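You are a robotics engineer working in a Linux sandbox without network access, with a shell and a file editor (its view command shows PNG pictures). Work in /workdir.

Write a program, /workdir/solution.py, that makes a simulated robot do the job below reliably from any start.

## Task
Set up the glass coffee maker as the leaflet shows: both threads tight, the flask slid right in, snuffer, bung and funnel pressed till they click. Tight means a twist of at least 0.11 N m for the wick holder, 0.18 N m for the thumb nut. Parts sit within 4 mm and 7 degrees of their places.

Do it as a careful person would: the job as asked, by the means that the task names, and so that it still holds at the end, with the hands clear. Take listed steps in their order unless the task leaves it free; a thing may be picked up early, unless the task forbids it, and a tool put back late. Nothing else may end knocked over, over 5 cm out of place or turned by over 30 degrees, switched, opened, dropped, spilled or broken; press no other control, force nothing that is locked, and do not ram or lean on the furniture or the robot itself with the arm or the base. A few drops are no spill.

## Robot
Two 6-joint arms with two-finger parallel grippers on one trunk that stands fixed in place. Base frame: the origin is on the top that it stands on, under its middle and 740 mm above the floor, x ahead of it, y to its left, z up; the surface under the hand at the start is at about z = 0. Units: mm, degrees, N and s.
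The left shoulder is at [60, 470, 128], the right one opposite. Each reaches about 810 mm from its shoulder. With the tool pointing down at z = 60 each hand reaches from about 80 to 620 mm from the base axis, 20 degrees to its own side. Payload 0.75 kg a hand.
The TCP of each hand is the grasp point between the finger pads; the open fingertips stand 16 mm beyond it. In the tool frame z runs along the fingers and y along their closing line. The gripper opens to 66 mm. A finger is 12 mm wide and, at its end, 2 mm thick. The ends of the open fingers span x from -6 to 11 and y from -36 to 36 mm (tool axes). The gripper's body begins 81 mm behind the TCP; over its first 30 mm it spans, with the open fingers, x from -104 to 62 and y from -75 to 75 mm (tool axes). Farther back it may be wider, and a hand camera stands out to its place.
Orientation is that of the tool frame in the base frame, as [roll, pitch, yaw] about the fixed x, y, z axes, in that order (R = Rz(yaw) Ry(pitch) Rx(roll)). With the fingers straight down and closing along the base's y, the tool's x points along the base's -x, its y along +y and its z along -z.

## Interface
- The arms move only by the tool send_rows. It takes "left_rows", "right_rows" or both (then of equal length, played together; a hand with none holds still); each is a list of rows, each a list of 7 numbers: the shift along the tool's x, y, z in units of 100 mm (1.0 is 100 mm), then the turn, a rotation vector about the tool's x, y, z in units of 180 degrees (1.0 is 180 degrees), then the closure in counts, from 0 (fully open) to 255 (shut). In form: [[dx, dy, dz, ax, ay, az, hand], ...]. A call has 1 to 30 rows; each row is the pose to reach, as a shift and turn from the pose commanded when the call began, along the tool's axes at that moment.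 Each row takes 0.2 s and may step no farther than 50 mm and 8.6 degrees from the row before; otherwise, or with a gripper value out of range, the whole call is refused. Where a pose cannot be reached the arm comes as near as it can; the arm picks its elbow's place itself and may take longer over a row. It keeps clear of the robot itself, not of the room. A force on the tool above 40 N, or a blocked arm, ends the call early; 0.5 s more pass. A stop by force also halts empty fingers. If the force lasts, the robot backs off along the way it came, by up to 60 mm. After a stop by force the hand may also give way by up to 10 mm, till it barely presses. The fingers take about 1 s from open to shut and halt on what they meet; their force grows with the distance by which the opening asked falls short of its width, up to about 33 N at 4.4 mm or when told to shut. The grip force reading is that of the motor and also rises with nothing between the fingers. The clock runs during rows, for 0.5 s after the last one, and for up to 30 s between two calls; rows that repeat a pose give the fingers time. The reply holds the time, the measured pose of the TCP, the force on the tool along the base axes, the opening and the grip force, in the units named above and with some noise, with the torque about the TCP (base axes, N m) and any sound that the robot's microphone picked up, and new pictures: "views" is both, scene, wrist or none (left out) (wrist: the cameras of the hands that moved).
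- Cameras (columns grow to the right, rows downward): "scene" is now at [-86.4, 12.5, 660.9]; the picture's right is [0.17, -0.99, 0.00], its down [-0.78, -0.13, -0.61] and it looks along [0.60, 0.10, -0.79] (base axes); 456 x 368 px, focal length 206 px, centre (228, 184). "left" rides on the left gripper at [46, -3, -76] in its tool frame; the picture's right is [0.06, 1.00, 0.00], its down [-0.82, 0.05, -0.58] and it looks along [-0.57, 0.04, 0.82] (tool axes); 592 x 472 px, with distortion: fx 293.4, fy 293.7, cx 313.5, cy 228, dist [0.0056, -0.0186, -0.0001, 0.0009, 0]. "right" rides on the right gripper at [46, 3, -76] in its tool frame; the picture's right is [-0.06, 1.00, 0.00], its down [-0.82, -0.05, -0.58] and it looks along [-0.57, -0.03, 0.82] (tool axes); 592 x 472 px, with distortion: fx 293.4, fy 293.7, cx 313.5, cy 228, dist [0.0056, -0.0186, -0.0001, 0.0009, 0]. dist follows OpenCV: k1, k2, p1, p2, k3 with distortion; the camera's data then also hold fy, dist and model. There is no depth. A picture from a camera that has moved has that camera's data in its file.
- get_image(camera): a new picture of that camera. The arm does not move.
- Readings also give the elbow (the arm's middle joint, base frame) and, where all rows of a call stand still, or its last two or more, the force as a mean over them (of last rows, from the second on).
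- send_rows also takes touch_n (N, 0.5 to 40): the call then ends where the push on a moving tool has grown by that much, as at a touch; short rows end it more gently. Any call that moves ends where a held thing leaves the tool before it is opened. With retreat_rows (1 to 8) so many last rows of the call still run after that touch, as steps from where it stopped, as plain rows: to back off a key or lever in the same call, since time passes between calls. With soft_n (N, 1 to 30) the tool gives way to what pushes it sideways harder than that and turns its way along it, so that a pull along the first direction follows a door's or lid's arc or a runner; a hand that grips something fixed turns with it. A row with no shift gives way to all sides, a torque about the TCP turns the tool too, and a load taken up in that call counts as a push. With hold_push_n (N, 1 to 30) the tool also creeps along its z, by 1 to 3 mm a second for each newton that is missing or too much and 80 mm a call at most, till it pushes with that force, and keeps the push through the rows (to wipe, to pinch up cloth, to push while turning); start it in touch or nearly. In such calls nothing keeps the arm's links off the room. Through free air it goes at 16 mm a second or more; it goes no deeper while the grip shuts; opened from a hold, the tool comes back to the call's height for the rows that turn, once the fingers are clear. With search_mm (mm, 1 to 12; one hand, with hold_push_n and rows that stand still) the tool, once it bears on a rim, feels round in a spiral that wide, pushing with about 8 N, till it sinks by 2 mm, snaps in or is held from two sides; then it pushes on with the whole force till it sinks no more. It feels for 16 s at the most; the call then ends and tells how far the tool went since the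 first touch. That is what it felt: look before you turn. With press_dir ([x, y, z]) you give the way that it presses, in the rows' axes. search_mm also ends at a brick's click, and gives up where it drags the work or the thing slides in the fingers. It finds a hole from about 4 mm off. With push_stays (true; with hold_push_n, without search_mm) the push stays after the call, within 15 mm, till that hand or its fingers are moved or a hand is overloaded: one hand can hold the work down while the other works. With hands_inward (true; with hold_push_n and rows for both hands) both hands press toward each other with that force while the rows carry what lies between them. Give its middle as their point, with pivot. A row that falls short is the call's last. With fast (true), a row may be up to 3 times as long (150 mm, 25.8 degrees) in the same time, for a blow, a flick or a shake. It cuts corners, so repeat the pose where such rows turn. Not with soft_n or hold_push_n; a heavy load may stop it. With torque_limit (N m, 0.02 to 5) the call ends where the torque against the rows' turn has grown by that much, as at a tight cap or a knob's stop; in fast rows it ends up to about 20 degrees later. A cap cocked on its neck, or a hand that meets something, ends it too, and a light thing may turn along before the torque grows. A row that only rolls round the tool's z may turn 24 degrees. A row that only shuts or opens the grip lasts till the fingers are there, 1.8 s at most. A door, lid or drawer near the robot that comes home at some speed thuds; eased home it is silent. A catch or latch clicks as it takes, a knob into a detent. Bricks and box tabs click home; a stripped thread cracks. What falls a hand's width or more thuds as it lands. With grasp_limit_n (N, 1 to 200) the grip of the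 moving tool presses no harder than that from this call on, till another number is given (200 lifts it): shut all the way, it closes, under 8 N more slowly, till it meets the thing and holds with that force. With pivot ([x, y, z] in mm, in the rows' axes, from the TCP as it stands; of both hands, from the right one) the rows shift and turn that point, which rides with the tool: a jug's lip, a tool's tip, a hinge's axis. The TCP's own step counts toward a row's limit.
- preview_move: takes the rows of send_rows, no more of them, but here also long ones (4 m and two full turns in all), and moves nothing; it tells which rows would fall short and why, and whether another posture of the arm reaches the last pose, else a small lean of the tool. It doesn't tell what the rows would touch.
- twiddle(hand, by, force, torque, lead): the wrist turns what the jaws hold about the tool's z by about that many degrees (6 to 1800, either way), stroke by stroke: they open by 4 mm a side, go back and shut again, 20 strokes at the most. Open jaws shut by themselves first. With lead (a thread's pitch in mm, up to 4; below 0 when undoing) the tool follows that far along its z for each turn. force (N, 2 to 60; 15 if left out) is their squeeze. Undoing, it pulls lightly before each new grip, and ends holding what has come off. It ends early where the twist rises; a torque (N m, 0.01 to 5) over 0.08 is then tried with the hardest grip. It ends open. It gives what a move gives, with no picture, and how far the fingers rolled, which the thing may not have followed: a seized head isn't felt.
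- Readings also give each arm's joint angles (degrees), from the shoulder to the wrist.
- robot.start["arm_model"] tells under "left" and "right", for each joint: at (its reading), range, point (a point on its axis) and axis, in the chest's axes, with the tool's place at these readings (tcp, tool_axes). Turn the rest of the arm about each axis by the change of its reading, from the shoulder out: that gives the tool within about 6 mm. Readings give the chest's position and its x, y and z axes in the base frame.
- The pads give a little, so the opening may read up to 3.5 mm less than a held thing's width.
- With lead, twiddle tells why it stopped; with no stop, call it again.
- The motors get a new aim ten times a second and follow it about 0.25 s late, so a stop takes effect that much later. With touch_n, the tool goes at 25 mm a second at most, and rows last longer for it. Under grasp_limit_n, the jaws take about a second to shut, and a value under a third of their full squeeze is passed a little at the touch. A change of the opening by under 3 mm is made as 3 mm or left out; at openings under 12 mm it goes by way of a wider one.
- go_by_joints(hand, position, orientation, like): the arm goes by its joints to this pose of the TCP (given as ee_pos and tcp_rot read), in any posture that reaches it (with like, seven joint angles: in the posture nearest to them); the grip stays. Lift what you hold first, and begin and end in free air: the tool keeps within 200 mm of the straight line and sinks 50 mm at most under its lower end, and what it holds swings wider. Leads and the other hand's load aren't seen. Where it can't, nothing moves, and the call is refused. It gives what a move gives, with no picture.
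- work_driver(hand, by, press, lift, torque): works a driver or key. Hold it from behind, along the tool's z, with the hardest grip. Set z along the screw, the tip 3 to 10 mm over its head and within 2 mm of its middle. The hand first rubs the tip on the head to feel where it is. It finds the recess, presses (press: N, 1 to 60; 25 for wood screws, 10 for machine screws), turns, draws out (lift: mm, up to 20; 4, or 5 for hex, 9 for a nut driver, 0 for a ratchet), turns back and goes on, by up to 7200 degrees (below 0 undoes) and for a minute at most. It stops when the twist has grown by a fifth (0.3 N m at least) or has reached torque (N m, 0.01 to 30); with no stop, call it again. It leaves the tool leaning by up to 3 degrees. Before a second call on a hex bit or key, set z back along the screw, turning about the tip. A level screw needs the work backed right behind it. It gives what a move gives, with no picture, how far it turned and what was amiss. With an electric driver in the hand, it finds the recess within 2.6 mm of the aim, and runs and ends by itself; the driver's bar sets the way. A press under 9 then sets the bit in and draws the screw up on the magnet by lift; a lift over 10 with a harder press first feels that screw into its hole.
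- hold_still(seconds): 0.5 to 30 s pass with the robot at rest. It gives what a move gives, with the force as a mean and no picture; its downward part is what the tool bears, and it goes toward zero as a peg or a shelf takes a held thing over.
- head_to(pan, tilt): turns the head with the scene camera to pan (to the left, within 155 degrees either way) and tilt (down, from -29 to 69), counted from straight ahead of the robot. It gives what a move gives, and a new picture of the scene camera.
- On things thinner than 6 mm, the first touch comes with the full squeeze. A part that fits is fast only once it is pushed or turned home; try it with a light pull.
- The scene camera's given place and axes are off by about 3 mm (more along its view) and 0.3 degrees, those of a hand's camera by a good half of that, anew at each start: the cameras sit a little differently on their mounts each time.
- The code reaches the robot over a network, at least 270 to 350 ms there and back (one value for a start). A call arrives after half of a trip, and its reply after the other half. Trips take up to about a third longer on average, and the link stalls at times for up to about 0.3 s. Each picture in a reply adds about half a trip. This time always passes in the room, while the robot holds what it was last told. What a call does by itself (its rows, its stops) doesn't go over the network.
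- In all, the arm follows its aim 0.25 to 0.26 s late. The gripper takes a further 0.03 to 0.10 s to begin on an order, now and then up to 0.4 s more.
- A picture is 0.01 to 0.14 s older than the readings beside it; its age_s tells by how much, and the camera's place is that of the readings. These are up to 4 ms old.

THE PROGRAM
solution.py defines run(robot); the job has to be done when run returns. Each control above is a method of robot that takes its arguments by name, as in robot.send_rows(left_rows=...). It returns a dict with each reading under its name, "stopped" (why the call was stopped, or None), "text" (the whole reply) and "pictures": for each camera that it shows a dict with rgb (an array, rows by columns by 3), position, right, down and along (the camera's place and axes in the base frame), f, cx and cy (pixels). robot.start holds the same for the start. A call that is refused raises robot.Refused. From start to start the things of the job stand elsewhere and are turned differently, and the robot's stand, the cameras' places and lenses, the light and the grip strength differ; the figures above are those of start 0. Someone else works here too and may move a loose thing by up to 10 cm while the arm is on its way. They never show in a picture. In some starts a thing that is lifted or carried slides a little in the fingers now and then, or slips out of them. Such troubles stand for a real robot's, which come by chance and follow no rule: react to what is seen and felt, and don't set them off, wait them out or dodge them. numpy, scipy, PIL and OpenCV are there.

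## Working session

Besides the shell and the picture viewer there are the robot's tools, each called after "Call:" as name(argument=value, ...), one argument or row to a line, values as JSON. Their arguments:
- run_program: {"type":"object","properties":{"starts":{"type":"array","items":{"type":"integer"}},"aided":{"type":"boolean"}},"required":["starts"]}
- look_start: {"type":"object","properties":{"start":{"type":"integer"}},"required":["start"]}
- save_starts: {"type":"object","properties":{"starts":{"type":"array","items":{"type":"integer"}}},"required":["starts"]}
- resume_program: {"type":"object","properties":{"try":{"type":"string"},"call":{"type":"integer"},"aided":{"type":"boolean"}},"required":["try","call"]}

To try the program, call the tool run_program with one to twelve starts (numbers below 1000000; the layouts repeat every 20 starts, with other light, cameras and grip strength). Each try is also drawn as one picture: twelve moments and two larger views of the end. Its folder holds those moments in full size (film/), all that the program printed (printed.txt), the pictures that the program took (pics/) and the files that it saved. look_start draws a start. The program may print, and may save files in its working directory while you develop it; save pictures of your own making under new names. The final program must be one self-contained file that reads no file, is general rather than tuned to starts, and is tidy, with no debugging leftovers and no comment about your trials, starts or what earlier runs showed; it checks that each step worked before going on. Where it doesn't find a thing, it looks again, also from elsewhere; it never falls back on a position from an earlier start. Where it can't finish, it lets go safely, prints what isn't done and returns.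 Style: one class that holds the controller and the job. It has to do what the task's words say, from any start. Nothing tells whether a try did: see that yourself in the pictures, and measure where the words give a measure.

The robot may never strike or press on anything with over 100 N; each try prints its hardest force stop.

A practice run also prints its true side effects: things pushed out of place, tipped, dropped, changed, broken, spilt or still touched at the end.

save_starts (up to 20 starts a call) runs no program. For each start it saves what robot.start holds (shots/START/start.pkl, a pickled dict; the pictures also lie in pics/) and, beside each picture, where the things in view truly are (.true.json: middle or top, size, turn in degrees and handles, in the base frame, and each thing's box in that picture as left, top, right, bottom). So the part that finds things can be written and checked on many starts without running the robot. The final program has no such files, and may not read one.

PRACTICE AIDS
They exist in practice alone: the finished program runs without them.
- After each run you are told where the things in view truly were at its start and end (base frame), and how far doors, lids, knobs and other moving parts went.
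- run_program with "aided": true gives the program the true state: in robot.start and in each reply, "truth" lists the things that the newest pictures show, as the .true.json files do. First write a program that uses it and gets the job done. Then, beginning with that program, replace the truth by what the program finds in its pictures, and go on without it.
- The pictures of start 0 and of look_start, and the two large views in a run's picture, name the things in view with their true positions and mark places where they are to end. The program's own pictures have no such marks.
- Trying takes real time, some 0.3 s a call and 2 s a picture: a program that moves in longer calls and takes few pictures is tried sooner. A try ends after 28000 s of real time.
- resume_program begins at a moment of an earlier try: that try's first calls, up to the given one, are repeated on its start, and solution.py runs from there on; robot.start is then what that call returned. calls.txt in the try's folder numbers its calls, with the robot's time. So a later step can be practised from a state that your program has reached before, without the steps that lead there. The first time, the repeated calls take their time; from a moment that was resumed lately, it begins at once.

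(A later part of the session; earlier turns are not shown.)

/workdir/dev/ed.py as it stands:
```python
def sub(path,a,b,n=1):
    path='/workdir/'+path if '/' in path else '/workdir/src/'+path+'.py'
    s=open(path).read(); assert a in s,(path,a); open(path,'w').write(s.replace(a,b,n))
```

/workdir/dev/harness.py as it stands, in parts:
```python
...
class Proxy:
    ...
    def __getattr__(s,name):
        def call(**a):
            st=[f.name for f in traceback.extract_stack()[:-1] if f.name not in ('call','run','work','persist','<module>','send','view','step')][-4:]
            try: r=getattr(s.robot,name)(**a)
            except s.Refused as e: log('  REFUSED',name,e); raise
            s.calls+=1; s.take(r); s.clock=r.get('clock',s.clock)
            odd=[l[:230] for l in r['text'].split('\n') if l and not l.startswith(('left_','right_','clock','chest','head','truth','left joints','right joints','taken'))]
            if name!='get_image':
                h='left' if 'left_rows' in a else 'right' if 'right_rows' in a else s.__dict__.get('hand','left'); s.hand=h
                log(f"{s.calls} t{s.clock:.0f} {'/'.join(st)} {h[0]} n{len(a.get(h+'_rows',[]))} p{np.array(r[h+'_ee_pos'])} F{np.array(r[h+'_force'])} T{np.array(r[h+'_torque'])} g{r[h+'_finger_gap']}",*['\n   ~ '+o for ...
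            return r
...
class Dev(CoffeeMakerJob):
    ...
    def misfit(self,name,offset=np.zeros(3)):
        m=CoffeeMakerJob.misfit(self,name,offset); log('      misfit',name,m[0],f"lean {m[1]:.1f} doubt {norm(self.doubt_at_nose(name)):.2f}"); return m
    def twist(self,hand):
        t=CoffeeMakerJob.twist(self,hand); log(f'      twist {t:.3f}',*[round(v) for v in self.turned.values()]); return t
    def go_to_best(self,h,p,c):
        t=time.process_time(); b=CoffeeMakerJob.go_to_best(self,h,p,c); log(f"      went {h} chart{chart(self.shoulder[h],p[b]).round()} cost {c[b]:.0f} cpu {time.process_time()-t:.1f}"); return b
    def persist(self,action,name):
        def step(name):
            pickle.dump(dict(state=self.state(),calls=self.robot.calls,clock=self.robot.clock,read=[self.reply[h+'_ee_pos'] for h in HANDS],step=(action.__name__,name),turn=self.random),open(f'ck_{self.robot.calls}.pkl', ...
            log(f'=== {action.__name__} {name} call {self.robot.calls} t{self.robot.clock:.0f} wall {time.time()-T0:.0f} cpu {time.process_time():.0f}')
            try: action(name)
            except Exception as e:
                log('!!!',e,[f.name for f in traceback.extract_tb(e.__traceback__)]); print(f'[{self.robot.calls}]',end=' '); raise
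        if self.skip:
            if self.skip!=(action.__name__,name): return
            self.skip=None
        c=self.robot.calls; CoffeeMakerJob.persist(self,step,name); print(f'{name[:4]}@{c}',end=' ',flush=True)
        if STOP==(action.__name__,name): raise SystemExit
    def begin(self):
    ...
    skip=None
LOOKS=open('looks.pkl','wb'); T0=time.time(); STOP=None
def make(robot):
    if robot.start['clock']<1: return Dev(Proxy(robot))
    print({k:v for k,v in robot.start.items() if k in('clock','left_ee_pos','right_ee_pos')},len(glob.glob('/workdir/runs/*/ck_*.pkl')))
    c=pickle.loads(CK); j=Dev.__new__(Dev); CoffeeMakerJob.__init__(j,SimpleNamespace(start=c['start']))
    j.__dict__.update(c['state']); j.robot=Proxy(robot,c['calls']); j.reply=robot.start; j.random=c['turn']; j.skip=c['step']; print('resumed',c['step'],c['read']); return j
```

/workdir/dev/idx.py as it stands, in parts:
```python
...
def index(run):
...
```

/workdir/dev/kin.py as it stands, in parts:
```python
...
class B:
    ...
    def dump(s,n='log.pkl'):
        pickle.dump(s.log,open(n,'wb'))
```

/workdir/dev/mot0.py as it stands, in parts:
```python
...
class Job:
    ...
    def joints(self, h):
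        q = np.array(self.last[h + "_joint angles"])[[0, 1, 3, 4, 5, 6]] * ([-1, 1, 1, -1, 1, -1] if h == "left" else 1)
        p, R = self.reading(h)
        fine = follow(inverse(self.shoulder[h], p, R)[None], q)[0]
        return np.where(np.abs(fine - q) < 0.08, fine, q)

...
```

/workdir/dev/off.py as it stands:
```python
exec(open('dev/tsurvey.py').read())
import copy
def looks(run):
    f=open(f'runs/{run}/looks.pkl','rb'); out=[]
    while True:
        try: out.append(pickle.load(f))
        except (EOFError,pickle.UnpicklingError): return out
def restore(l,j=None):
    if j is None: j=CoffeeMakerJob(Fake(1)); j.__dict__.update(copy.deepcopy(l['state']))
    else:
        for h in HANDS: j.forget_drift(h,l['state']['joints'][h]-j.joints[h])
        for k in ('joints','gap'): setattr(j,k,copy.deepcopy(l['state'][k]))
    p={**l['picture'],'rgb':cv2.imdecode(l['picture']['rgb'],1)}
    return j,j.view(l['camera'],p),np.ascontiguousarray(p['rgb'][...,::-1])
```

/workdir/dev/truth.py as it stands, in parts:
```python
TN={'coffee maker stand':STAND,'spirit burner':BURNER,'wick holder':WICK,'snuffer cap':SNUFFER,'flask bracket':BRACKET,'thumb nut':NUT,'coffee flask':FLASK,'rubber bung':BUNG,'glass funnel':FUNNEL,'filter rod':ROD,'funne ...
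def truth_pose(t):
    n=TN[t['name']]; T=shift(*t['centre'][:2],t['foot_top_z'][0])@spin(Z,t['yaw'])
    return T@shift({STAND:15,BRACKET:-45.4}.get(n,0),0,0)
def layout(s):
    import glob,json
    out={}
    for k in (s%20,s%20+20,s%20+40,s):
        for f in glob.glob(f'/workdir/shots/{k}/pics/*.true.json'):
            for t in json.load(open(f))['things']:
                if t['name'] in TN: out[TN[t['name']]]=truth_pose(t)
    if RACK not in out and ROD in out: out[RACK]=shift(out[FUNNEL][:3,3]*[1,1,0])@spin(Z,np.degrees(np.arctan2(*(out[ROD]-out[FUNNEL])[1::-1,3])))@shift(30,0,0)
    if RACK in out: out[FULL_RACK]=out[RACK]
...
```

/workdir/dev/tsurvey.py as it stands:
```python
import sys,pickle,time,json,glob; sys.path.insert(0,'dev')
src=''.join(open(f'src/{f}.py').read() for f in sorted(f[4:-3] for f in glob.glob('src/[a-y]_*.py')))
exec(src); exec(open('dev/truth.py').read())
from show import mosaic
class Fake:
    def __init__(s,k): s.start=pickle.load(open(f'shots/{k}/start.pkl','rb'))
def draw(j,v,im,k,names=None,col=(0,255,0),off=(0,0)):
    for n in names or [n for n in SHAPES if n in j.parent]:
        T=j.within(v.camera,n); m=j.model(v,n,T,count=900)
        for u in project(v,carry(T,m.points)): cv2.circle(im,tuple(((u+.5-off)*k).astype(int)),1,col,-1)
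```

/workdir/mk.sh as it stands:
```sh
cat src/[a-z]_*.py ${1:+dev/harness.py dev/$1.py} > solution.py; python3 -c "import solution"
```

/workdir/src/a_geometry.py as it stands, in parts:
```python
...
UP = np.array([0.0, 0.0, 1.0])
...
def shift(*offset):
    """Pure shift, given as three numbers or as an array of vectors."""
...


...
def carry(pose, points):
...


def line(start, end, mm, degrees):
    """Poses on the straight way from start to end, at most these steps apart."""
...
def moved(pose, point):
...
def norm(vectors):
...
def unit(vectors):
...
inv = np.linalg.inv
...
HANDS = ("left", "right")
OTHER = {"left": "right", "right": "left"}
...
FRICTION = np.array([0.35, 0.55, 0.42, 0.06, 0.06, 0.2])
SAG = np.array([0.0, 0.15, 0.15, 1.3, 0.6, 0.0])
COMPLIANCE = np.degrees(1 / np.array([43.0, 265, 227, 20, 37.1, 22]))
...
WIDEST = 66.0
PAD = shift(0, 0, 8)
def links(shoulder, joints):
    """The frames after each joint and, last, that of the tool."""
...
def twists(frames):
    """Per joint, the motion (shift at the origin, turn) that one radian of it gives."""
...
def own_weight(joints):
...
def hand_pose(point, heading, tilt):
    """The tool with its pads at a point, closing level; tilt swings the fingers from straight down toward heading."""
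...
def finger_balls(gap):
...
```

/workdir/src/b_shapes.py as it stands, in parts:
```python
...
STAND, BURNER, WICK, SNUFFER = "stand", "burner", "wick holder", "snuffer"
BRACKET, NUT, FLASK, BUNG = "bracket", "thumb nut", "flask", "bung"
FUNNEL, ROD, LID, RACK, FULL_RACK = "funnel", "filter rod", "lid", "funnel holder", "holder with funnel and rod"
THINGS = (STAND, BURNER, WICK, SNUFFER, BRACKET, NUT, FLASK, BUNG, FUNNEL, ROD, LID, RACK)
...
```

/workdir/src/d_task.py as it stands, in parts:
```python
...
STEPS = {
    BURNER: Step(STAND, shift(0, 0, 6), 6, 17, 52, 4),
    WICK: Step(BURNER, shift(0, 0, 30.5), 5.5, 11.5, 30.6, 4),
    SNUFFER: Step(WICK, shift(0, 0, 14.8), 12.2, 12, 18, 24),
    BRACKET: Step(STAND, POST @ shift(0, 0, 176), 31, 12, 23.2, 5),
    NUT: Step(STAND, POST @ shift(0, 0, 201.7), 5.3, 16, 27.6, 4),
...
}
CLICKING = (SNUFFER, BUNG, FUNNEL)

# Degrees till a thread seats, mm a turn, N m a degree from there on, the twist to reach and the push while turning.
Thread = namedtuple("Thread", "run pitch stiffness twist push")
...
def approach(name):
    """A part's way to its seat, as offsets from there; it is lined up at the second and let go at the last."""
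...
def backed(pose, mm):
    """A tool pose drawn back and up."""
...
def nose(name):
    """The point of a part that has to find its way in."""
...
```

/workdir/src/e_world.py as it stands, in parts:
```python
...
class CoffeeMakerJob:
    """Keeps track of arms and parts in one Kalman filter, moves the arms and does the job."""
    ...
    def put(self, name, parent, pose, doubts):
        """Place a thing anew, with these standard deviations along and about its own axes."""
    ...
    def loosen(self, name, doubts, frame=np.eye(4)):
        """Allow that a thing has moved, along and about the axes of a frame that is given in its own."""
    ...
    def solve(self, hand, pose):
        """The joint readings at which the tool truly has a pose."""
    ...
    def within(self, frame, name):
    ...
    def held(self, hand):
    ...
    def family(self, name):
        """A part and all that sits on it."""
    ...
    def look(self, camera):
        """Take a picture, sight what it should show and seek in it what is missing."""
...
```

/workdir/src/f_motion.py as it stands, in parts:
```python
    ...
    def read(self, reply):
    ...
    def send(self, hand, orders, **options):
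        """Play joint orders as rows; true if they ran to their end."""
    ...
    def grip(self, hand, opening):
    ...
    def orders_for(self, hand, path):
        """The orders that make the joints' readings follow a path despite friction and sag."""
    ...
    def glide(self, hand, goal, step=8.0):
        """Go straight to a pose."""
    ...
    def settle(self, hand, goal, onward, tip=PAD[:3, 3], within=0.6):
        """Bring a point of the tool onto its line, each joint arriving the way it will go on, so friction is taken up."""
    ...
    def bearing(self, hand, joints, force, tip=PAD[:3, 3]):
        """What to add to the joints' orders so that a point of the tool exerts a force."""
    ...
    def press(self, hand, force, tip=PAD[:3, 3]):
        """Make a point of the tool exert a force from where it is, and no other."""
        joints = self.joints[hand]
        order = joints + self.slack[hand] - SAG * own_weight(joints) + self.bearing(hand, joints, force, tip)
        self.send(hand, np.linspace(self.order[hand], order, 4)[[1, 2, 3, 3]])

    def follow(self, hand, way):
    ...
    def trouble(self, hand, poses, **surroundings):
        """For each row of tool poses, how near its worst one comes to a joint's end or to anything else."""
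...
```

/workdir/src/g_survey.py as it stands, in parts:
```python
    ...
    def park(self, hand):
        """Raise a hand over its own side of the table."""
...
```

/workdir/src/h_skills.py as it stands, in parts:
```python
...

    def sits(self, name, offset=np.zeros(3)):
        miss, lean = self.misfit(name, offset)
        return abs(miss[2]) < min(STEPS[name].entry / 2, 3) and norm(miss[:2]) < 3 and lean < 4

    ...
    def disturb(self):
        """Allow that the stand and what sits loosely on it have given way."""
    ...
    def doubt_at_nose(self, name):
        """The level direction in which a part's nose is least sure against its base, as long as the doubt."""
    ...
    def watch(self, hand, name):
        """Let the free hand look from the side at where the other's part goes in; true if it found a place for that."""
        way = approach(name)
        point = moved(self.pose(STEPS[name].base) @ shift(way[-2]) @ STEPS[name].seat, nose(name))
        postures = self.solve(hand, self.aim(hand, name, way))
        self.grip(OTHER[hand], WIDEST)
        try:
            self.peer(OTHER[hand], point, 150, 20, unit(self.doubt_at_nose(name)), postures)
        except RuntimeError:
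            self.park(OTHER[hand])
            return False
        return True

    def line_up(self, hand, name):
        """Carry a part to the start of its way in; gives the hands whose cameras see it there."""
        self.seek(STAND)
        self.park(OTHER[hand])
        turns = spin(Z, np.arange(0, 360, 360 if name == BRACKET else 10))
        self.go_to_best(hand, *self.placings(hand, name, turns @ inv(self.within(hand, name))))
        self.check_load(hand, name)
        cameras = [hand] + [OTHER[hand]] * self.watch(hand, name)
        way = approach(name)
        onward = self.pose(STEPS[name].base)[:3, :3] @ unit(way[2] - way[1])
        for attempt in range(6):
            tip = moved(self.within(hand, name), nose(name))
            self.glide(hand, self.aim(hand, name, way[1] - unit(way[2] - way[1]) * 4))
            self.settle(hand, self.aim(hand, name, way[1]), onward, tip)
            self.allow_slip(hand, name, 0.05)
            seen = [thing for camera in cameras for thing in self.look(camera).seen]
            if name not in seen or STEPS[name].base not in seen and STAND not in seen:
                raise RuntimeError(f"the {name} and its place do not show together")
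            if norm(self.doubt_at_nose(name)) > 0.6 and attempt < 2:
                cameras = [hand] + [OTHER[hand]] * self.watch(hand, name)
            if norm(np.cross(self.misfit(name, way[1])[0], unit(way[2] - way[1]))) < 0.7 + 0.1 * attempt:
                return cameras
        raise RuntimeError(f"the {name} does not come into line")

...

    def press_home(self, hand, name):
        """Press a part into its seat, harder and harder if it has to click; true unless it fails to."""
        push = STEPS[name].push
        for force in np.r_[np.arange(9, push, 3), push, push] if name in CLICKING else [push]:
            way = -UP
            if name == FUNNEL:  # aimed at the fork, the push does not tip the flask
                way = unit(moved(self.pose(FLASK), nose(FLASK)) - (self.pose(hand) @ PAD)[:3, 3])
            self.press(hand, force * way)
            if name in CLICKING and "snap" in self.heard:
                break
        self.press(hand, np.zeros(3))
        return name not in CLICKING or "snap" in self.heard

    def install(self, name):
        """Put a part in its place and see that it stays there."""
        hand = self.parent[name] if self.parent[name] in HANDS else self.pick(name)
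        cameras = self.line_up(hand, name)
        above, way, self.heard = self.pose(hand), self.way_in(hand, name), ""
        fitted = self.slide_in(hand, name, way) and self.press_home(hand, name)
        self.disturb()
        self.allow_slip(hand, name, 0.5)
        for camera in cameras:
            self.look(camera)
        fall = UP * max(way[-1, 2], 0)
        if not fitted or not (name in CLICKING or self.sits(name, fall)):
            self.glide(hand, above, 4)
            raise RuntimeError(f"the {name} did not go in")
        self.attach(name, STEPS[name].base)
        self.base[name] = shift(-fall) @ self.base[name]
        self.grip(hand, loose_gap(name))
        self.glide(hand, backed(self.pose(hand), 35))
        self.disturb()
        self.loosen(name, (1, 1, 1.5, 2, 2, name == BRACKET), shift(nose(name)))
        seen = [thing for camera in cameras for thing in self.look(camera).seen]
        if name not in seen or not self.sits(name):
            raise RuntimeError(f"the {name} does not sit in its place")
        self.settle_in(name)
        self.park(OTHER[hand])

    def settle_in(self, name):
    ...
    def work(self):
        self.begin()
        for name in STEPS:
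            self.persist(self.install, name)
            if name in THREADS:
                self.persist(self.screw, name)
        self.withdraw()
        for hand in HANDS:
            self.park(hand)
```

```bash
cd /workdir; cat > /tmp/p.py <<'E'
import sys; sys.path.insert(0,'dev')
from ed import sub
s=open('src/h_skills.py').read()
a=s.index('    def press_home('); b=s.index('    def install(')
s=s[:a]+'''    def clicked(self):
        return self.heard.rfind("snap") > self.heard.rfind("pop")

    def press_home(self, hand, name):
        """Press a part into its seat, harder and harder till it clicks, while the hand is kept on its line."""
        start, correction = self.pose(hand), 0
        aim = moved(self.pose(FLASK), nose(FLASK)) - (start @ PAD)[:3, 3]  # so that the flask does not tip in the fork
        way = unit(aim) if name == FUNNEL else -UP
        for force in np.arange(4, STEPS[name].push + 1, 2):
            target = self.solve(hand, shift(UP * (self.pose(hand) - start)[2, 3]) @ start)
            correction += 0.7 * (target - self.joints[hand])
            load = self.bearing(hand, target, force * way)
            self.slack[hand] = np.where(np.abs(load) > force / 100, FRICTION * np.sign(load), self.slack[hand])
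            self.ease(hand, target + correction + load)
            if self.clicked():
                break
        self.press(hand, np.zeros(3))
        return name not in CLICKING or self.clicked()

    def push_in(self, name):
        """Push the flask back to the end of the fork with shut fingers, if it has crept out."""
        if self.misfit(name)[0][0] < 1:
            return
        headings, tilts = np.mgrid[100:261:10, 40:71:5].reshape(2, -1)
        touches = STEPS[name].seat @ hand_pose((26, 0, 119), headings, tilts) @ inv(PAD)
        out = shift(self.misfit(name)[0][0] + 12, 0, 0)
        poses = self.pose(BRACKET) @ np.stack([backed(out @ touches, 30), out @ touches, touches], 1)
        costs = {hand: self.trouble(hand, poses, riders=finger_balls(0), ignore=[name], partner=[])
                 + np.abs(headings - 180) / 20 for hand in HANDS}
        hand = min(HANDS, key=lambda hand: costs[hand].min() + self.daring * self.random.normal())
        self.park(OTHER[hand])
        self.grip(hand, 0)
        touch = touches[self.go_to_best(hand, poses[:, 0], costs[hand])]
        self.look(hand)
        for pose in (out @ touch, touch, touch, out @ touch, backed(out @ touch, 30)):
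            self.glide(hand, self.pose(BRACKET) @ pose, 3)
        self.disturb()
        self.loosen(name, (out[0, 3] / 2, 0, 0, 0, 0, 0), inv(self.within(BRACKET, name)))
        self.grip(hand, WIDEST)
        if name not in self.look(hand).seen or not self.sits(name):
            raise RuntimeError(f"the {name} does not go right in")
        self.settle_in(name)

'''+s[b:]
open('src/h_skills.py','w').write(s)
sub('f_motion','''        joints = self.joints[hand]
        order = joints + self.slack[hand] - SAG * own_weight(joints) + self.bearing(hand, joints, force, tip)
        self.send(hand, np.linspace(self.order[hand], order, 4)[[1, 2, 3, 3]])
''','''        self.ease(hand, self.joints[hand] + self.bearing(hand, self.joints[hand], force, tip))

    def ease(self, hand, joints):
        """Shift the orders gently to those that would bring the free arm to these readings."""
        order = joints + self.slack[hand] - SAG * own_weight(self.joints[hand])
        self.send(hand, np.linspace(self.order[hand], order, 4)[[1, 2, 3, 3]])
''')
sub('h_skills','''                self.persist(self.screw, name)
''','''                self.persist(self.screw, name)
            if name in self.family(FLASK):
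                self.persist(self.push_in, FLASK)
''')
sub('h_skills','''unit(way[2] - way[1]))) < 0.7 + 0.1 * attempt:''','''unit(way[2] - way[1]))) < leeway + 0.1 * attempt:''')
sub('h_skills','''            self.settle(hand, self.aim(hand, name, way[1]), onward, tip)''','''            self.settle(hand, self.aim(hand, name, way[1]), onward, tip, leeway - 0.1)''')
sub('h_skills','''        way = approach(name)
        onward =''','''        way, leeway = approach(name), LEEWAY.get(name, 0.7)
        onward =''')
sub('h_skills','''if norm(self.doubt_at_nose(name)) > 0.6 and attempt < 2:''','''if norm(self.doubt_at_nose(name)) > leeway - 0.1 and attempt < 2:''')
sub('d_task','''CLICKING = (SNUFFER, BUNG, FUNNEL)
''','''CLICKING = (SNUFFER, BUNG, FUNNEL)
LEEWAY = {BUNG: 1.0, FUNNEL: 1.3, ROD: 2.5}
''')
sub('h_skills','''        if not fitted or not (name in CLICKING or self.sits(name, fall)):''','''        if not fitted or not (name in (*CLICKING, ROD) or self.sits(name)):''')
sub('h_skills','''        fall = UP * max(way[-1, 2], 0)
''','')
sub('h_skills','''        self.base[name] = shift(-fall) @ self.base[name]
''','''        if name == ROD:  # it drops the last bit and the funnel's throat centres it
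            self.put(name, FUNNEL, STEPS[name].seat, (0.5, 0.5, 1, 0.5, 0.5, 0))
''')
sub('h_skills','''    def sits(self, name, offset=np.zeros(3)):
        miss, lean = self.misfit(name, offset)''','''    def sits(self, name):
        miss, lean = self.misfit(name)''')
s=open('dev/harness.py').read()
s=s.replace("    def twist(self,hand):","""    def send(self,hand,orders,**o):
        rec=dict(hand=hand,o0=self.order[hand].copy(),orders=np.array(orders),q0=self.joints[hand].copy(),slack=self.slack[hand].copy(),held=self.held(hand),by=[f.name for f in traceback.extract_stack()[-4:-1]])
        try: return CoffeeMakerJob.send(self,hand,orders,**o)
        finally: pickle.dump({**rec,'q1':self.joints[hand],'F':self.reply[hand+'_force'],'T':self.reply[hand+'_torque'],'call':self.robot.calls,'stopped':self.reply['stopped']},SENDS); SENDS.flush()
    def twist(self,hand):""").replace("LOOKS=open('looks.pkl','wb');","LOOKS=open('looks.pkl','wb'); SENDS=open('sends.pkl','wb');")
s=s.replace("    print({k:v for k,v in robot.start.items() if k in('clock','left_ee_pos','right_ee_pos')},len(glob.glob('/workdir/runs/*/ck_*.pkl')))\n","").replace("print('resumed',c['step'],c['read']); ","")
s=s.replace("c=self.robot.calls; CoffeeMakerJob.persist(self,step,name); print(f'{name[:4]}@{c}',end=' ',flush=True)","c=self.robot.calls; CoffeeMakerJob.persist(self,step,name)\n        if self.robot.calls>c: print(f'{name[:4] if action.__name__==\"install\" else action.__name__}@{c}',end=' ',flush=True)")
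s=s.replace("if f.name not in ('call','run','work','persist','<module>','send','view','step')","if f.name not in ('call','run','work','persist','<module>','send','view','step','ease','_run_code','_run_module_as_main','go_to_best','follow')")
open('dev/harness.py','w').write(s)
E
python3 /tmp/p.py; sed -i 's/rm -f log.txt looks.pkl/rm -f log.txt looks.pkl sends.pkl/' rs; echo 'rm -f log.txt looks.pkl sends.pkl' >> mk.sh; ./rs 039_start1 501
```

```text
(no output)
```

Call:
resume_program(
  try="039_start1",
  call=501,
  aided=true,
)

```text
start 1: the program ran to its end; ended at 1642 s after 234 calls; force stops 0; side effects: coffee bung is still touched; picture: runs/042_start1/film.png
truly, at the start (base frame, mm): coffee maker stand middle [221.0, -12.0, 104.0], turned 94.0 degrees; spirit burner middle [297.0, -221.0, 18.0], turned 106.0 degrees; flask bracket middle [101.0, -177.0, 10.0], turned 104.0 degrees; coffee flask middle [233.0, 204.0, 63.0], turned 69.0 degrees; filter rod middle [100.0, 288.0, 75.0], turned 57.0 degrees; funnel lid middle [243.0, 323.0, 17.0], turned 119.0 degrees; wick holder middle [354.0, 8.0, 14.0], turned 67.0 degrees; snuffer cap middle [257.0, -321.0, 9.0], turned 61.0 degrees; thumb nut middle [168.0, -379.0, 12.0], turned 70.0 degrees; rubber bung middle [351.0, 95.0, 12.0], turned 110.0 degrees; glass funnel middle [56.0, 221.0, 127.0], turned 57.0 degrees; funnel holder middle [70.0, 248.0, 65.0], turned 57.0 degrees
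truly, at the end (base frame, mm): coffee maker stand middle [224.0, -16.0, 104.0], turned 89.0 degrees; spirit burner middle [224.0, 0.0, 24.0], turned 13.0 degrees; flask bracket middle [224.0, -27.0, 186.0], turned 88.0 degrees; coffee flask middle [224.0, 0.0, 139.0], turned 133.0 degrees; filter rod middle [100.0, 288.0, 75.0], turned 57.0 degrees; funnel lid middle [243.0, 323.0, 17.0], turned 119.0 degrees; wick holder middle [224.0, 0.0, 46.0], turned -166.0 degrees; snuffer cap middle [224.0, 0.0, 56.0], turned 135.0 degrees; thumb nut middle [223.0, -73.0, 207.0], turned -82.0 degrees; rubber bung middle [224.0, 1.0, 220.0], turned 169.0 degrees; glass funnel middle [56.0, 221.0, 127.0], turned 57.0 degrees; funnel holder middle [70.0, 248.0, 65.0], turned 57.0 degrees; leaflet middle [-205.0, 25.0, 133.0], turned 96.0 degrees
[538] bung: the bung did not go in
[568] bung: the bung did not go in
[605] bung: the bung did not go in
[632] bung: the bung did not go in
[653] bung: the bung did not go in
[678] bung: the bung did not go in
[707] bung: the bung did not go in
[735] bung: the bung did not go in
gave up on the bung
end t1642 wall 633 cpu 88
```

```bash
cd /workdir; ./lg 042_start1 518 570 "lost|stand|burner|wick|snuffer|lid|funnel|filter|thumb|bracket" | grep -v -E "LOOK|went" | awk '/flask|bung ok/{if(++k%3)next}{print}' | cut -c1-120 | sed 's/install\///'; grep -c snap runs/042_start1/log.txt;  grep -c pop runs/042_start1/log.txt
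```

```text
 flask ok n350 fit0.58 ev17 chi6 d202 mv[-2. 1.2 0.6 0.1 0.4 0.1] err[-4. -1.5 -0.8] tilt 0.2/0
 misfit bung [ 0.13 0.33 -1.14] lean 0.6 doubt 0.27
 misfit bung [ 0.13 0.33 -1.14] lean 0.6 doubt 0.27
520 t1200 slide_in l n3 p[225.8 -0.7 227. ] F[ 3.1 -7.3 2.4] T[0.08 0.02 0.01] g40.6
521 t1202 slide_in l n4 p[226.5 -0.6 223.2] F[ 1.6 -7.5 2.4] T[0.1 0.01 0.05] g40.6
522 t1204 slide_in l n4 p[226.2 -0.5 217.7] F[ 1.1 -6.6 2.2] T[ 0.1 -0.01 -0.02] g40.6
 misfit bung [-0.25 -0.12 1.96] lean 0.5 doubt 0.43
523 t1205 press_home l n4 p[226.9 0.2 217. ] F[-1.7 1.2 3.5] T[-0.09 -0.01 -0.06] g40.6
524 t1207 press_home l n4 p[226.9 0.2 216.8] F[ 0.4 -2.1 9.4] T[ 0.08 -0.03 -0.03] g40.6
525 t1208 press_home l n4 p[226.9 0.2 216.7] F[ 0.5 -2.4 11.4] T[0.07 0. 0.03] g40.6
526 t1210 press_home l n4 p[226.8 0.3 216.7] F[-0.8 1.6 9.9] T[-0.06 -0.09 0.05] g40.6
527 t1212 press_home l n4 p[226.7 0.4 216.6] F[-1.6 3.3 11.8] T[-0.06 -0.12 0.03] g40.6
528 t1214 press_home l n4 p[226.8 0.4 216.6] F[-0.4 -0.2 15.2] T[ 0.11 -0.18 0.04] g40.6
529 t1215 press_home l n4 p[226.8 0.4 216.6] F[-0.5 2.1 16.6] T[ 0.11 -0.19 -0.04] g40.6
530 t1217 press_home l n4 p[226.9 0.4 216.6] F[-1.2 1.2 19.3] T[ 0.1 -0.15 -0.04] g40.6
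531 t1218 press_home l n4 p[226.9 0.3 216.5] F[-2.1 5.4 19. ] T[ 0. -0.16 -0.08] g40.6
532 t1220 press_home l n4 p[227. 0.3 216.5] F[ 0.4 -1.9 25.3] T[ 0.23 -0.17 -0.03] g40.6
533 t1222 press_home l n4 p[226.8 0.3 216.5] F[-0.4 -0.6 27.2] T[ 0.13 -0.05 -0.05] g40.8
534 t1223 press_home l n4 p[226.8 0.2 216.5] F[ 1.1 -0.5 31.3] T[ 0.21 -0.08 -0.02] g40.8
535 t1225 press_home/press l n4 p[226.8 0.3 217. ] F[-1.9 0.8 3.5] T[-0.01 -0.04 0.01] g40.6
 bung ok n288 fit0.65 ev29 chi0 d113 mv[-0.3 0.1 -0. -0.3 0.5 -0.1] err[-3.1 -0.5 0.3] tilt 0.8/1
538 t1230 glide l n5 p[227.3 0. 233.5] F[-2.4 7.1 -2.8] T[-0.06 -0.05 0.03] g40.6
!!! the bung did not go in ['step', 'install']
=== install bung call 538 t1230 wall 86 cpu 11
539 t1236 line_up/park r n23 p[ 344. -297. 408.7] F[-3.5 -1.1 -4.2] T[ 0. -0.05 -0.03] g65.6
540 t1239 line_up l n11 p[224.5 -1.1 254.1] F[-1.3 6.6 -3.7] T[-0.02 0.02 -0.02] g40.6
 flask ok n352 fit0.62 ev23 chi1 d253 mv[-0.3 -0.5 0.7 -0.2 0.3 0. ] err[-3.7 -1.4 -0.5] tilt 0.2/0
542 t1245 line_up/watch/peer r n16 p[170.3 -85.4 248.6] F[ 0.1 -0.2 2.1] T[-0.06 0.02 -0.03] g65.6
 bung ok n143 fit0.76 ev20 chi2 d181 mv[ 0.6 -0.1 0.4 -0.1 -0.4 -0.2] err[-3.7 -1.8 -0.1] tilt 0.8/1
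544 t1250 line_up/glide l n4 p[226.8 -0.4 234.4] F[ 1.5 -6. 1. ] T[ 0. -0.02 -0.03] g40.6
545 t1252 line_up/settle l n6 p[225. 0.1 231.9] F[ 0.5 -3.5 0.9] T[0.01 0.01 0.02] g40.6
546 t1254 line_up/settle l n6 p[224.5 -1.3 231.6] F[ 0.2 -0.9 -0.7] T[-0.07 -0.04 0.08] g40.6
547 t1256 line_up/settle l n6 p[225.6 -0.5 234.5] F[ 2.1 -3.5 0.9] T[ 0.06 0. -0.04] g40.6
 flask ok n335 fit0.63 ev14 chi2 d251 mv[-1.4 0.1 0.1 0. 0.4 0. ] err[-3.8 -1.6 -0.5] tilt 0.3/0
 misfit bung [0.15 0.09 2.13] lean 0.1 doubt 0.26
 misfit bung [0.15 0.09 2.13] lean 0.1 doubt 0.26
550 t1262 slide_in l n4 p[225.6 -1.3 228.4] F[ 1.9 -7.4 3.5] T[ 0.03 0. -0.09] g40.6
551 t1263 slide_in l n4 p[225.5 -0.5 226.6] F[ 1.9 -4.8 2.4] T[ 0.11 0.03 -0.01] g40.6
552 t1265 slide_in l n4 p[225.7 -0.8 220.9] F[ 2. -3.5 2.1] T[ 0.11 0.02 -0.03] g40.6
 misfit bung [-0.01 -0.23 3.82] lean 0.4 doubt 0.46
553 t1267 press_home l n4 p[225.4 -0.4 217.8] F[0.7 2.2 3.8] T[ 0.01 0. -0.06] g40.6
554 t1268 press_home l n4 p[225.6 -0.8 217.6] F[ 1.4 -2.1 10.5] T[ 0.03 -0.02 0.07] g40.6
555 t1270 press_home l n4 p[225.6 -0.7 216.9] F[ 1.2 -2.9 13.5] T[0.21 0.04 0.04] g40.6
556 t1272 press_home l n4 p[225.6 -0.7 216.9] F[ 0.2 2.1 12. ] T[ 0.07 -0.08 0.09] g40.6
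557 t1273 press_home l n4 p[225.6 -0.6 216.9] F[ 0.2 0.4 14.2] T[ 0.13 -0.07 0.06] g40.6
558 t1275 press_home l n4 p[225.6 -0.6 216.9] F[ 0.7 0.1 17.1] T[ 0.09 -0.02 0.03] g40.6
559 t1277 press_home l n4 p[225.5 -0.6 216.8] F[-0.3 1.7 15.9] T[ 0.05 0.05 -0.04] g40.6
560 t1278 press_home l n4 p[225.5 -0.5 216.8] F[ 2.6 -3.7 23. ] T[0.22 0.01 0.08] g40.6
561 t1280 press_home l n4 p[225.5 -0.5 216.8] F[ 1.6 -3. 23.2] T[0.18 0.03 0.03] g40.6
562 t1282 press_home l n4 p[225.4 -0.4 216.7] F[ 1.8 -4. 27.7] T[0.21 0.12 0.02] g40.6
563 t1283 press_home l n4 p[225.4 -0.4 216.7] F[ 0.3 1. 24. ] T[ 0.05 0.01 -0.04] g40.6
564 t1285 press_home l n4 p[225.4 -0.4 216.7] F[ 2.3 -3.2 33.3] T[ 0.29 0.11 -0.06] g40.6
565 t1286 press_home/press l n4 p[225.2 -0.5 217. ] F[ 1.2 -4. 6.6] T[ 0.17 -0.03 0.02] g40.6
 bung ok n289 fit0.65 ev32 chi0 d113 mv[-0.1 0.6 0.2 0.7 0. 0.1] err[-4. -1.9 0.6] tilt 0.6/0
568 t1293 glide l n6 p[227.1 0.1 236.4] F[-2.4 6.1 -3.1] T[-0.08 0.01 0.04] g40.6
!!! the bung did not go in ['step', 'install']
=== install bung call 568 t1293 wall 171 cpu 22
569 t1298 line_up/park r n18 p[ 405.1 -262.8 413.1] F[-4.9 -0.8 -6. ] T[ 0.03 -0.01 -0.04] g65.6
570 t1301 line_up l n13 p[224. -1.5 254.9] F[-1.8 7.6 -4.7] T[-0.06 0.02 -0.07] g40.6
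1
1
```

```bash
cd /workdir; grep -B3 -A2 -E "heard" runs/042_start1/log.txt | sed 's/install\///; s/  */ /g' | cut -c1-120; grep -E "LOOK.*install$" runs/042_start1/log.txt | head -4; python3 dev/v.py BUNG 042_1:7,8 FLASK 042_1:8 BUNG 041_1:10; grep -n "bung" dev/e1[0-6].py | head -5
```

```text
672 t1514 press_home l n4 p[224. -1.2 217.9] F[ 1. -2.2 10.3] T[ 0.02 0.09 -0.02] g40.4
673 t1515 press_home l n4 p[224. -1.2 217.8] F[0.7 1.7 8.4] T[-0.06 -0.02 0. ] g40.4
674 t1517 press_home l n4 p[224.2 -1.4 217.1] F[ 2.9 -2.7 14.7] T[ 0.08 0.28 -0.05] g40.4 
 ~ heard: snap
675 t1519 press_home/press l n4 p[224.2 -1.3 217.2] F[-0.4 2. 1.8] T[-0.1 -0.06 -0.06] g40.4 
 ~ heard: pop
676 LOOK 43 left _run_code/<module>/install
 flask ok n196 fit0.68 ev26 chi0 d219 mv[ 0.3 0.9 -0.2 0.2 -0.1 0. ] err[-3.6 -2.2 -0.6] tilt 0.2/0
536 LOOK 7 left _run_code/<module>/install
537 LOOK 8 right _run_code/<module>/install
566 LOOK 13 left _run_code/<module>/install
567 LOOK 14 right _run_code/<module>/install
```

View /workdir/pics/a.png

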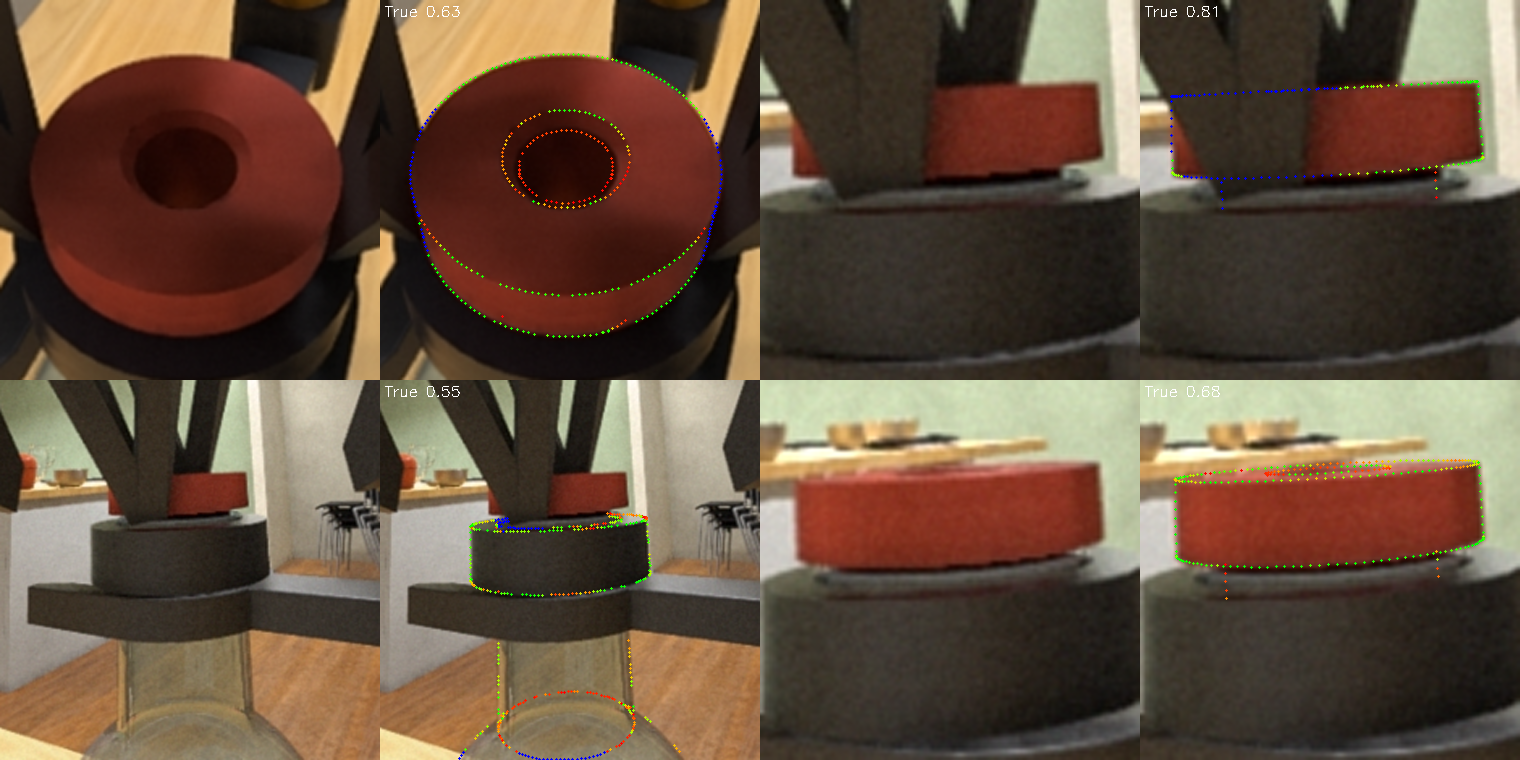

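```bash
cd /workdir; cat > dev/t17.py <<'E'
exec(open('dev/off.py').read())
for run in sys.argv[1:]:
    last=None
    for i,l in enumerate(looks(run)):
        s=l['state']
        for n in THINGS:
            if s['parent'][n] in HANDS:
                g=inv(s['base'][n]); pad=(g@PAD)[:3,3]; tips=carry(g,np.array([(x,y,16) for x in(-6,6) for y in (-1,1)])*[1,s['gap'][s['parent'][n]]/2,1])
                e=f"{n} pad {pad.round(0)} low {tips[:,2].min():.1f}"
                if last!=n: print(); print(run,i,e,end=' |')
                else: print(f" {tips[:,2].min():.1f}",end='')
                last=n
E
python3 dev/t17.py 042_start1 041_start1 039_start1 039_start3| cut -c1-200
```

```text
042_start1 2 bung pad [-0.  0. 21.] low 12.2 | 11.5 11.4 11.3 11.1 11.1 11.1 11.1 11.4 11.3 11.3 11.3 11.2 11.4 11.6 11.8 11.7 11.8 11.9 11.9 11.6 11.9 11.6 11.2 11.3 11.5 11.6 11.5 11.5 11.7 11.6 11.
041_start1 2 bung pad [ 0. -0. 21.] low 12.5 | 12.1 11.9 11.7 11.7 11.7 11.5
041_start1 13 funnel pad [-18. -27. 212.] low 201.6 | 201.8 201.3 201.2 201.3 201.4 201.4 201.3 201.3 201.3 201.3 201.3 201.3 201.3 201.3 201.3 201.2 201.2 201.3 201.1 201.2 201.2 201.1 201.1 201.1 20
041_start1 49 filter rod pad [ -1.   0. 111.] low 100.8 | 101.4 101.3 101.1 101.1 101.1 101.2 101.2 101.3 101.3 101.3 101.4 101.4 101.4 101.4 101.5 101.5 101.5 101.4 101.5 101.4 101.4 101.5 101.4 101.
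041_start1 108 lid pad [-1. -1. 29.] low 18.6 | 18.8 18.8 18.8 18.8 18.5 18.6 18.5 18.6 18.5 18.8
039_start1 8 burner pad [ 0.  0. 18.] low 8.7 | 9.0 9.1 8.8 8.9 9.0 9.1
039_start1 19 wick holder pad [ 0.  1. 12.] low 3.4 | 3.2 3.2 3.4 3.3 3.6 3.4
039_start1 40 snuffer pad [-0. -0. 12.] low 3.4 | 3.1 3.2 3.2 3.2 3.2 3.1 3.1 3.3 3.4 3.3 3.4 3.4 3.5 3.4 3.5 3.3
039_start1 61 bracket pad [-1.  0. 12.] low 3.1 | 3.0 3.3 2.7 2.8 2.6 2.7 2.5 3.0
039_start1 74 thumb nut pad [-1. -1. 17.] low 7.1 | 7.5 8.0 8.0 8.0 8.0 8.0 8.1
039_start1 99 flask pad [  0.  -1. 122.] low 112.9 | 113.3 113.2 113.0 113.1 113.2 113.2 113.2 113.3
039_start1 112 bung pad [-0.  0. 22.] low 13.0 | 13.1 13.1 13.1 13.0 13.0 13.0 13.0 13.0 13.0 13.0 13.0 13.0 13.0 13.0 13.0
039_start3 8 burner pad [-1. -1. 19.] low 9.7 | 9.5 10.0 9.3 9.5 9.5 9.5
039_start3 19 wick holder pad [ 1. -0. 12.] low 3.1 | 2.8 2.7 2.9 2.8 2.9 2.9 3.0 2.9 3.1 3.1 2.8 2.8 2.7 2.9 2.9 3.0 2.9
039_start3 55 snuffer pad [-1. -1. 13.] low 3.8 | 3.5 3.6 2.8 2.8 2.9 2.5
039_start3 66 bracket pad [-1. -0. 13.] low 4.6 | 5.3 5.4 4.8 4.9 4.7 5.5
039_start3 77 thumb nut pad [ 1. -1. 14.] low 6.4 | 6.9 7.0 5.5 5.7 5.8 6.3
039_start3 101 flask pad [ -0.   0. 119.] low 110.0 | 110.6 110.5 110.8 110.7 110.9 110.8 110.9 110.8 110.9 110.7 110.9 110.7 110.6 110.5 110.5 110.3 110.3 110.5 110.4 110.4 110.5 110.5 110.4 110.4 11
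039_start3 132 bung pad [-0.  0. 23.] low 14.2 | 14.1 14.0 13.9 13.9 13.9 31.0 31.0 31.0
```

```bash
cd /workdir; cat > dev/t18.py <<'E'
exec(open('dev/off.py').read())
def sends(run):
    f=open(f'runs/{run}/sends.pkl','rb'); out=[]
    while True:
        try: out.append(pickle.load(f))
        except (EOFError,pickle.UnpicklingError): return out
def tau(s):
    fr=links(np.zeros(3),s['q1']); p=fr[6,:3,3]; F=np.array(s['F']); w=np.r_[F,np.cross(p,F)+1000*np.array(s['T'])]
    return -(twists(fr)@w)/1000
if __name__=='__main__':
    S=sends(sys.argv[1]); a,b=map(int,sys.argv[2:4])
    for s in S:
        if a<=s['call']<=b:
            want=s['orders'][-1]-s['slack']+SAG*own_weight(s['q1'])
            print(s['call'],s['by'][-2][:6].ljust(6),s['hand'][0],'dq',(s['q1']-s['q0'])[[0,1,2,4]].round(2),'err',(want-s['q1']).round(2),'sl',np.sign(s['slack'][:3]).astype(int),'C*tau',(COMPLIANCE*tau(s))[:3].round(2))
E
python3 dev/t18.py 042_start1 505 522; python3 dev/t18.py 042_start1 540 553
```

```text
505 glide  l dq [-0.02  4.71  2.66 -6.98] err [-0.02 -0.09  0.25  0.2  -0.37  0.05] sl [-1  1  1] C*tau [0.24 0.21 0.19]
507 glide  l dq [-0.12  1.67  0.82 -2.53] err [-0.02 -0.09  0.24 -0.04 -0.29  0.28] sl [-1  1  1] C*tau [-0.05  0.06  0.03]
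508 settle l dq [-0.2   0.39  0.8  -1.55] err [ 0.17  0.03 -0.36 -0.42  0.54  0.13] sl [-1  1  1] C*tau [-0.26  0.13  0.01]
509 shut_o l dq [-0.02  0.04 -0.02  0.07] err [ 0.02 -0.04  0.02 -0.03 -0.07 -0.06] sl [-1  1  1] C*tau [-0.39  0.28  0.2 ]
510 glide  l dq [-0.   -3.1  -3.    6.36] err [ 0.   -0.27  0.02  0.3  -0.02 -0.52] sl [-1 -1 -1] C*tau [-0.16 -0.24 -0.07]
512 follow l dq [-19.34   0.95 -38.97  36.58] err [-0.2   0.05  0.78 -0.08 -0.59 -0.3 ] sl [-1 -1  1] C*tau [0.41 0.11 0.37]
514 follow r dq [ 88.96  12.61  42.98 -40.39] err [ 0.07 -0.06 -0.07  0.03  0.07  0.28] sl [-1  1  1] C*tau [0.37 0.05 0.03]
516 glide  l dq [-0.2  -0.47  5.85 -4.77] err [ 0.12 -0.3  -0.3  -0.22  0.23  0.26] sl [-1 -1  1] C*tau [0.4  0.14 0.48]
517 settle l dq [ 0.25 -0.33  0.72 -0.58] err [-0.19 -0.13  0.    0.45 -0.06 -0.  ] sl [-1 -1  1] C*tau [-0.24  0.06  0.35]
520 instal l dq [-0.05 -0.14  0.81 -0.86] err [ 0.05  0.    0.18  0.01  0.02 -0.04] sl [-1 -1  1] C*tau [-0.34  0.07  0.49]
521 instal l dq [ 0.01 -0.19  1.04 -0.96] err [ 0.04  0.03  0.37 -0.18 -0.09 -0.09] sl [ 1 -1  1] C*tau [0.59 0.08 0.48]
522 instal l dq [ 0.05 -0.11  1.22 -1.  ] err [-0.    0.01  0.33  0.02 -0.14 -0.03] sl [ 1 -1  1] C*tau [0.8  0.09 0.44]
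540 follow l dq [-3.12  3.16 -8.94  8.08] err [ 0.05  0.26 -0.43  0.26  0.39 -0.27] sl [-1  1 -1] C*tau [-0.6  -0.21 -0.49]
542 follow r dq [ 53.24 -10.47  55.58 -72.05] err [-0.09  0.05 -0.08  0.17 -0.   -0.08] sl [1 1 1] C*tau [0.12 0.17 0.21]
544 glide  l dq [ 0.34 -0.72  5.01 -3.48] err [-0.01 -0.04 -0.34 -0.3   0.25  0.46] sl [ 1 -1  1] C*tau [ 0.43 -0.03  0.3 ]
545 settle l dq [-0.14 -0.13  0.66 -0.23] err [ 0.09 -0.07  0.02 -0.13 -0.34 -0.04] sl [-1 -1  1] C*tau [0.43 0.02 0.19]
546 settle l dq [ 0.05 -0.11  0.24 -0.57] err [ 0.05  0.04 -0.21  0.25  0.23  0.16] sl [-1 -1  1] C*tau [-0.03 -0.08 -0.  ]
547 settle l dq [ 0.05 -0.03 -0.48  0.45] err [-0.    0.07  0.27  0.   -0.21 -0.27] sl [-1 -1  1] C*tau [-0.49 -0.01  0.2 ]
550 instal l dq [ 0.01 -0.41  1.86 -1.79] err [-0.01  0.08  0.07  0.12  0.2   0.02] sl [-1 -1  1] C*tau [0.56 0.21 0.56]
551 instal l dq [-0.01 -0.35  0.92 -0.64] err [ 0.01  0.24  0.44  0.04 -0.25  0.03] sl [-1 -1  1] C*tau [-0.12  0.12  0.36]
552 instal l dq [-0.05 -0.02  1.13 -0.98] err [ 0.05  0.09  0.55 -0.15 -0.34  0.01] sl [-1 -1  1] C*tau [-0.44  0.12  0.3 ]
553 press_ l dq [-0.04  0.04  0.51 -0.25] err [ 0.04  0.39 -0.18 -0.27  0.42  0.2 ] sl [-1  1  1] C*tau [-0.84  0.44  0.23]
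```

```bash
cd /workdir; cat > dev/m2.py <<'E'

def run(robot):
    j=make(robot); h='left'; R=[]
    j.glide(h,shift(0,0,45)@j.pose(h))
    for rep in range(2):
      for sign in (-1,1):
        last=j.pose(h)
        for k in range(7):
            goal=shift(0,0,5*sign)@last; path=j.solve(h,np.vstack([line(last,goal,2.5,1),[goal]])); last=goal
            j.send(h,j.orders_for(h,path)); q=j.joints[h].copy(); ja=j.reply['left_joint angles']; p=j.pose(h)[:3,3]
            j.read(j.robot.hold_still(seconds=1.5))
            print(sign,'perr',(p-goal[:3,3]).round(1),'qerr',(path[-1]-q).round(2),'after',(j.pose(h)[:3,3]-p).round(1),ja if rep else '')
E
sed -i 's/^sh mk.sh m1/sh mk.sh ${3:-m1}/' rs; ./rs 039_start1 501 m2
```

```text
(no output)
```

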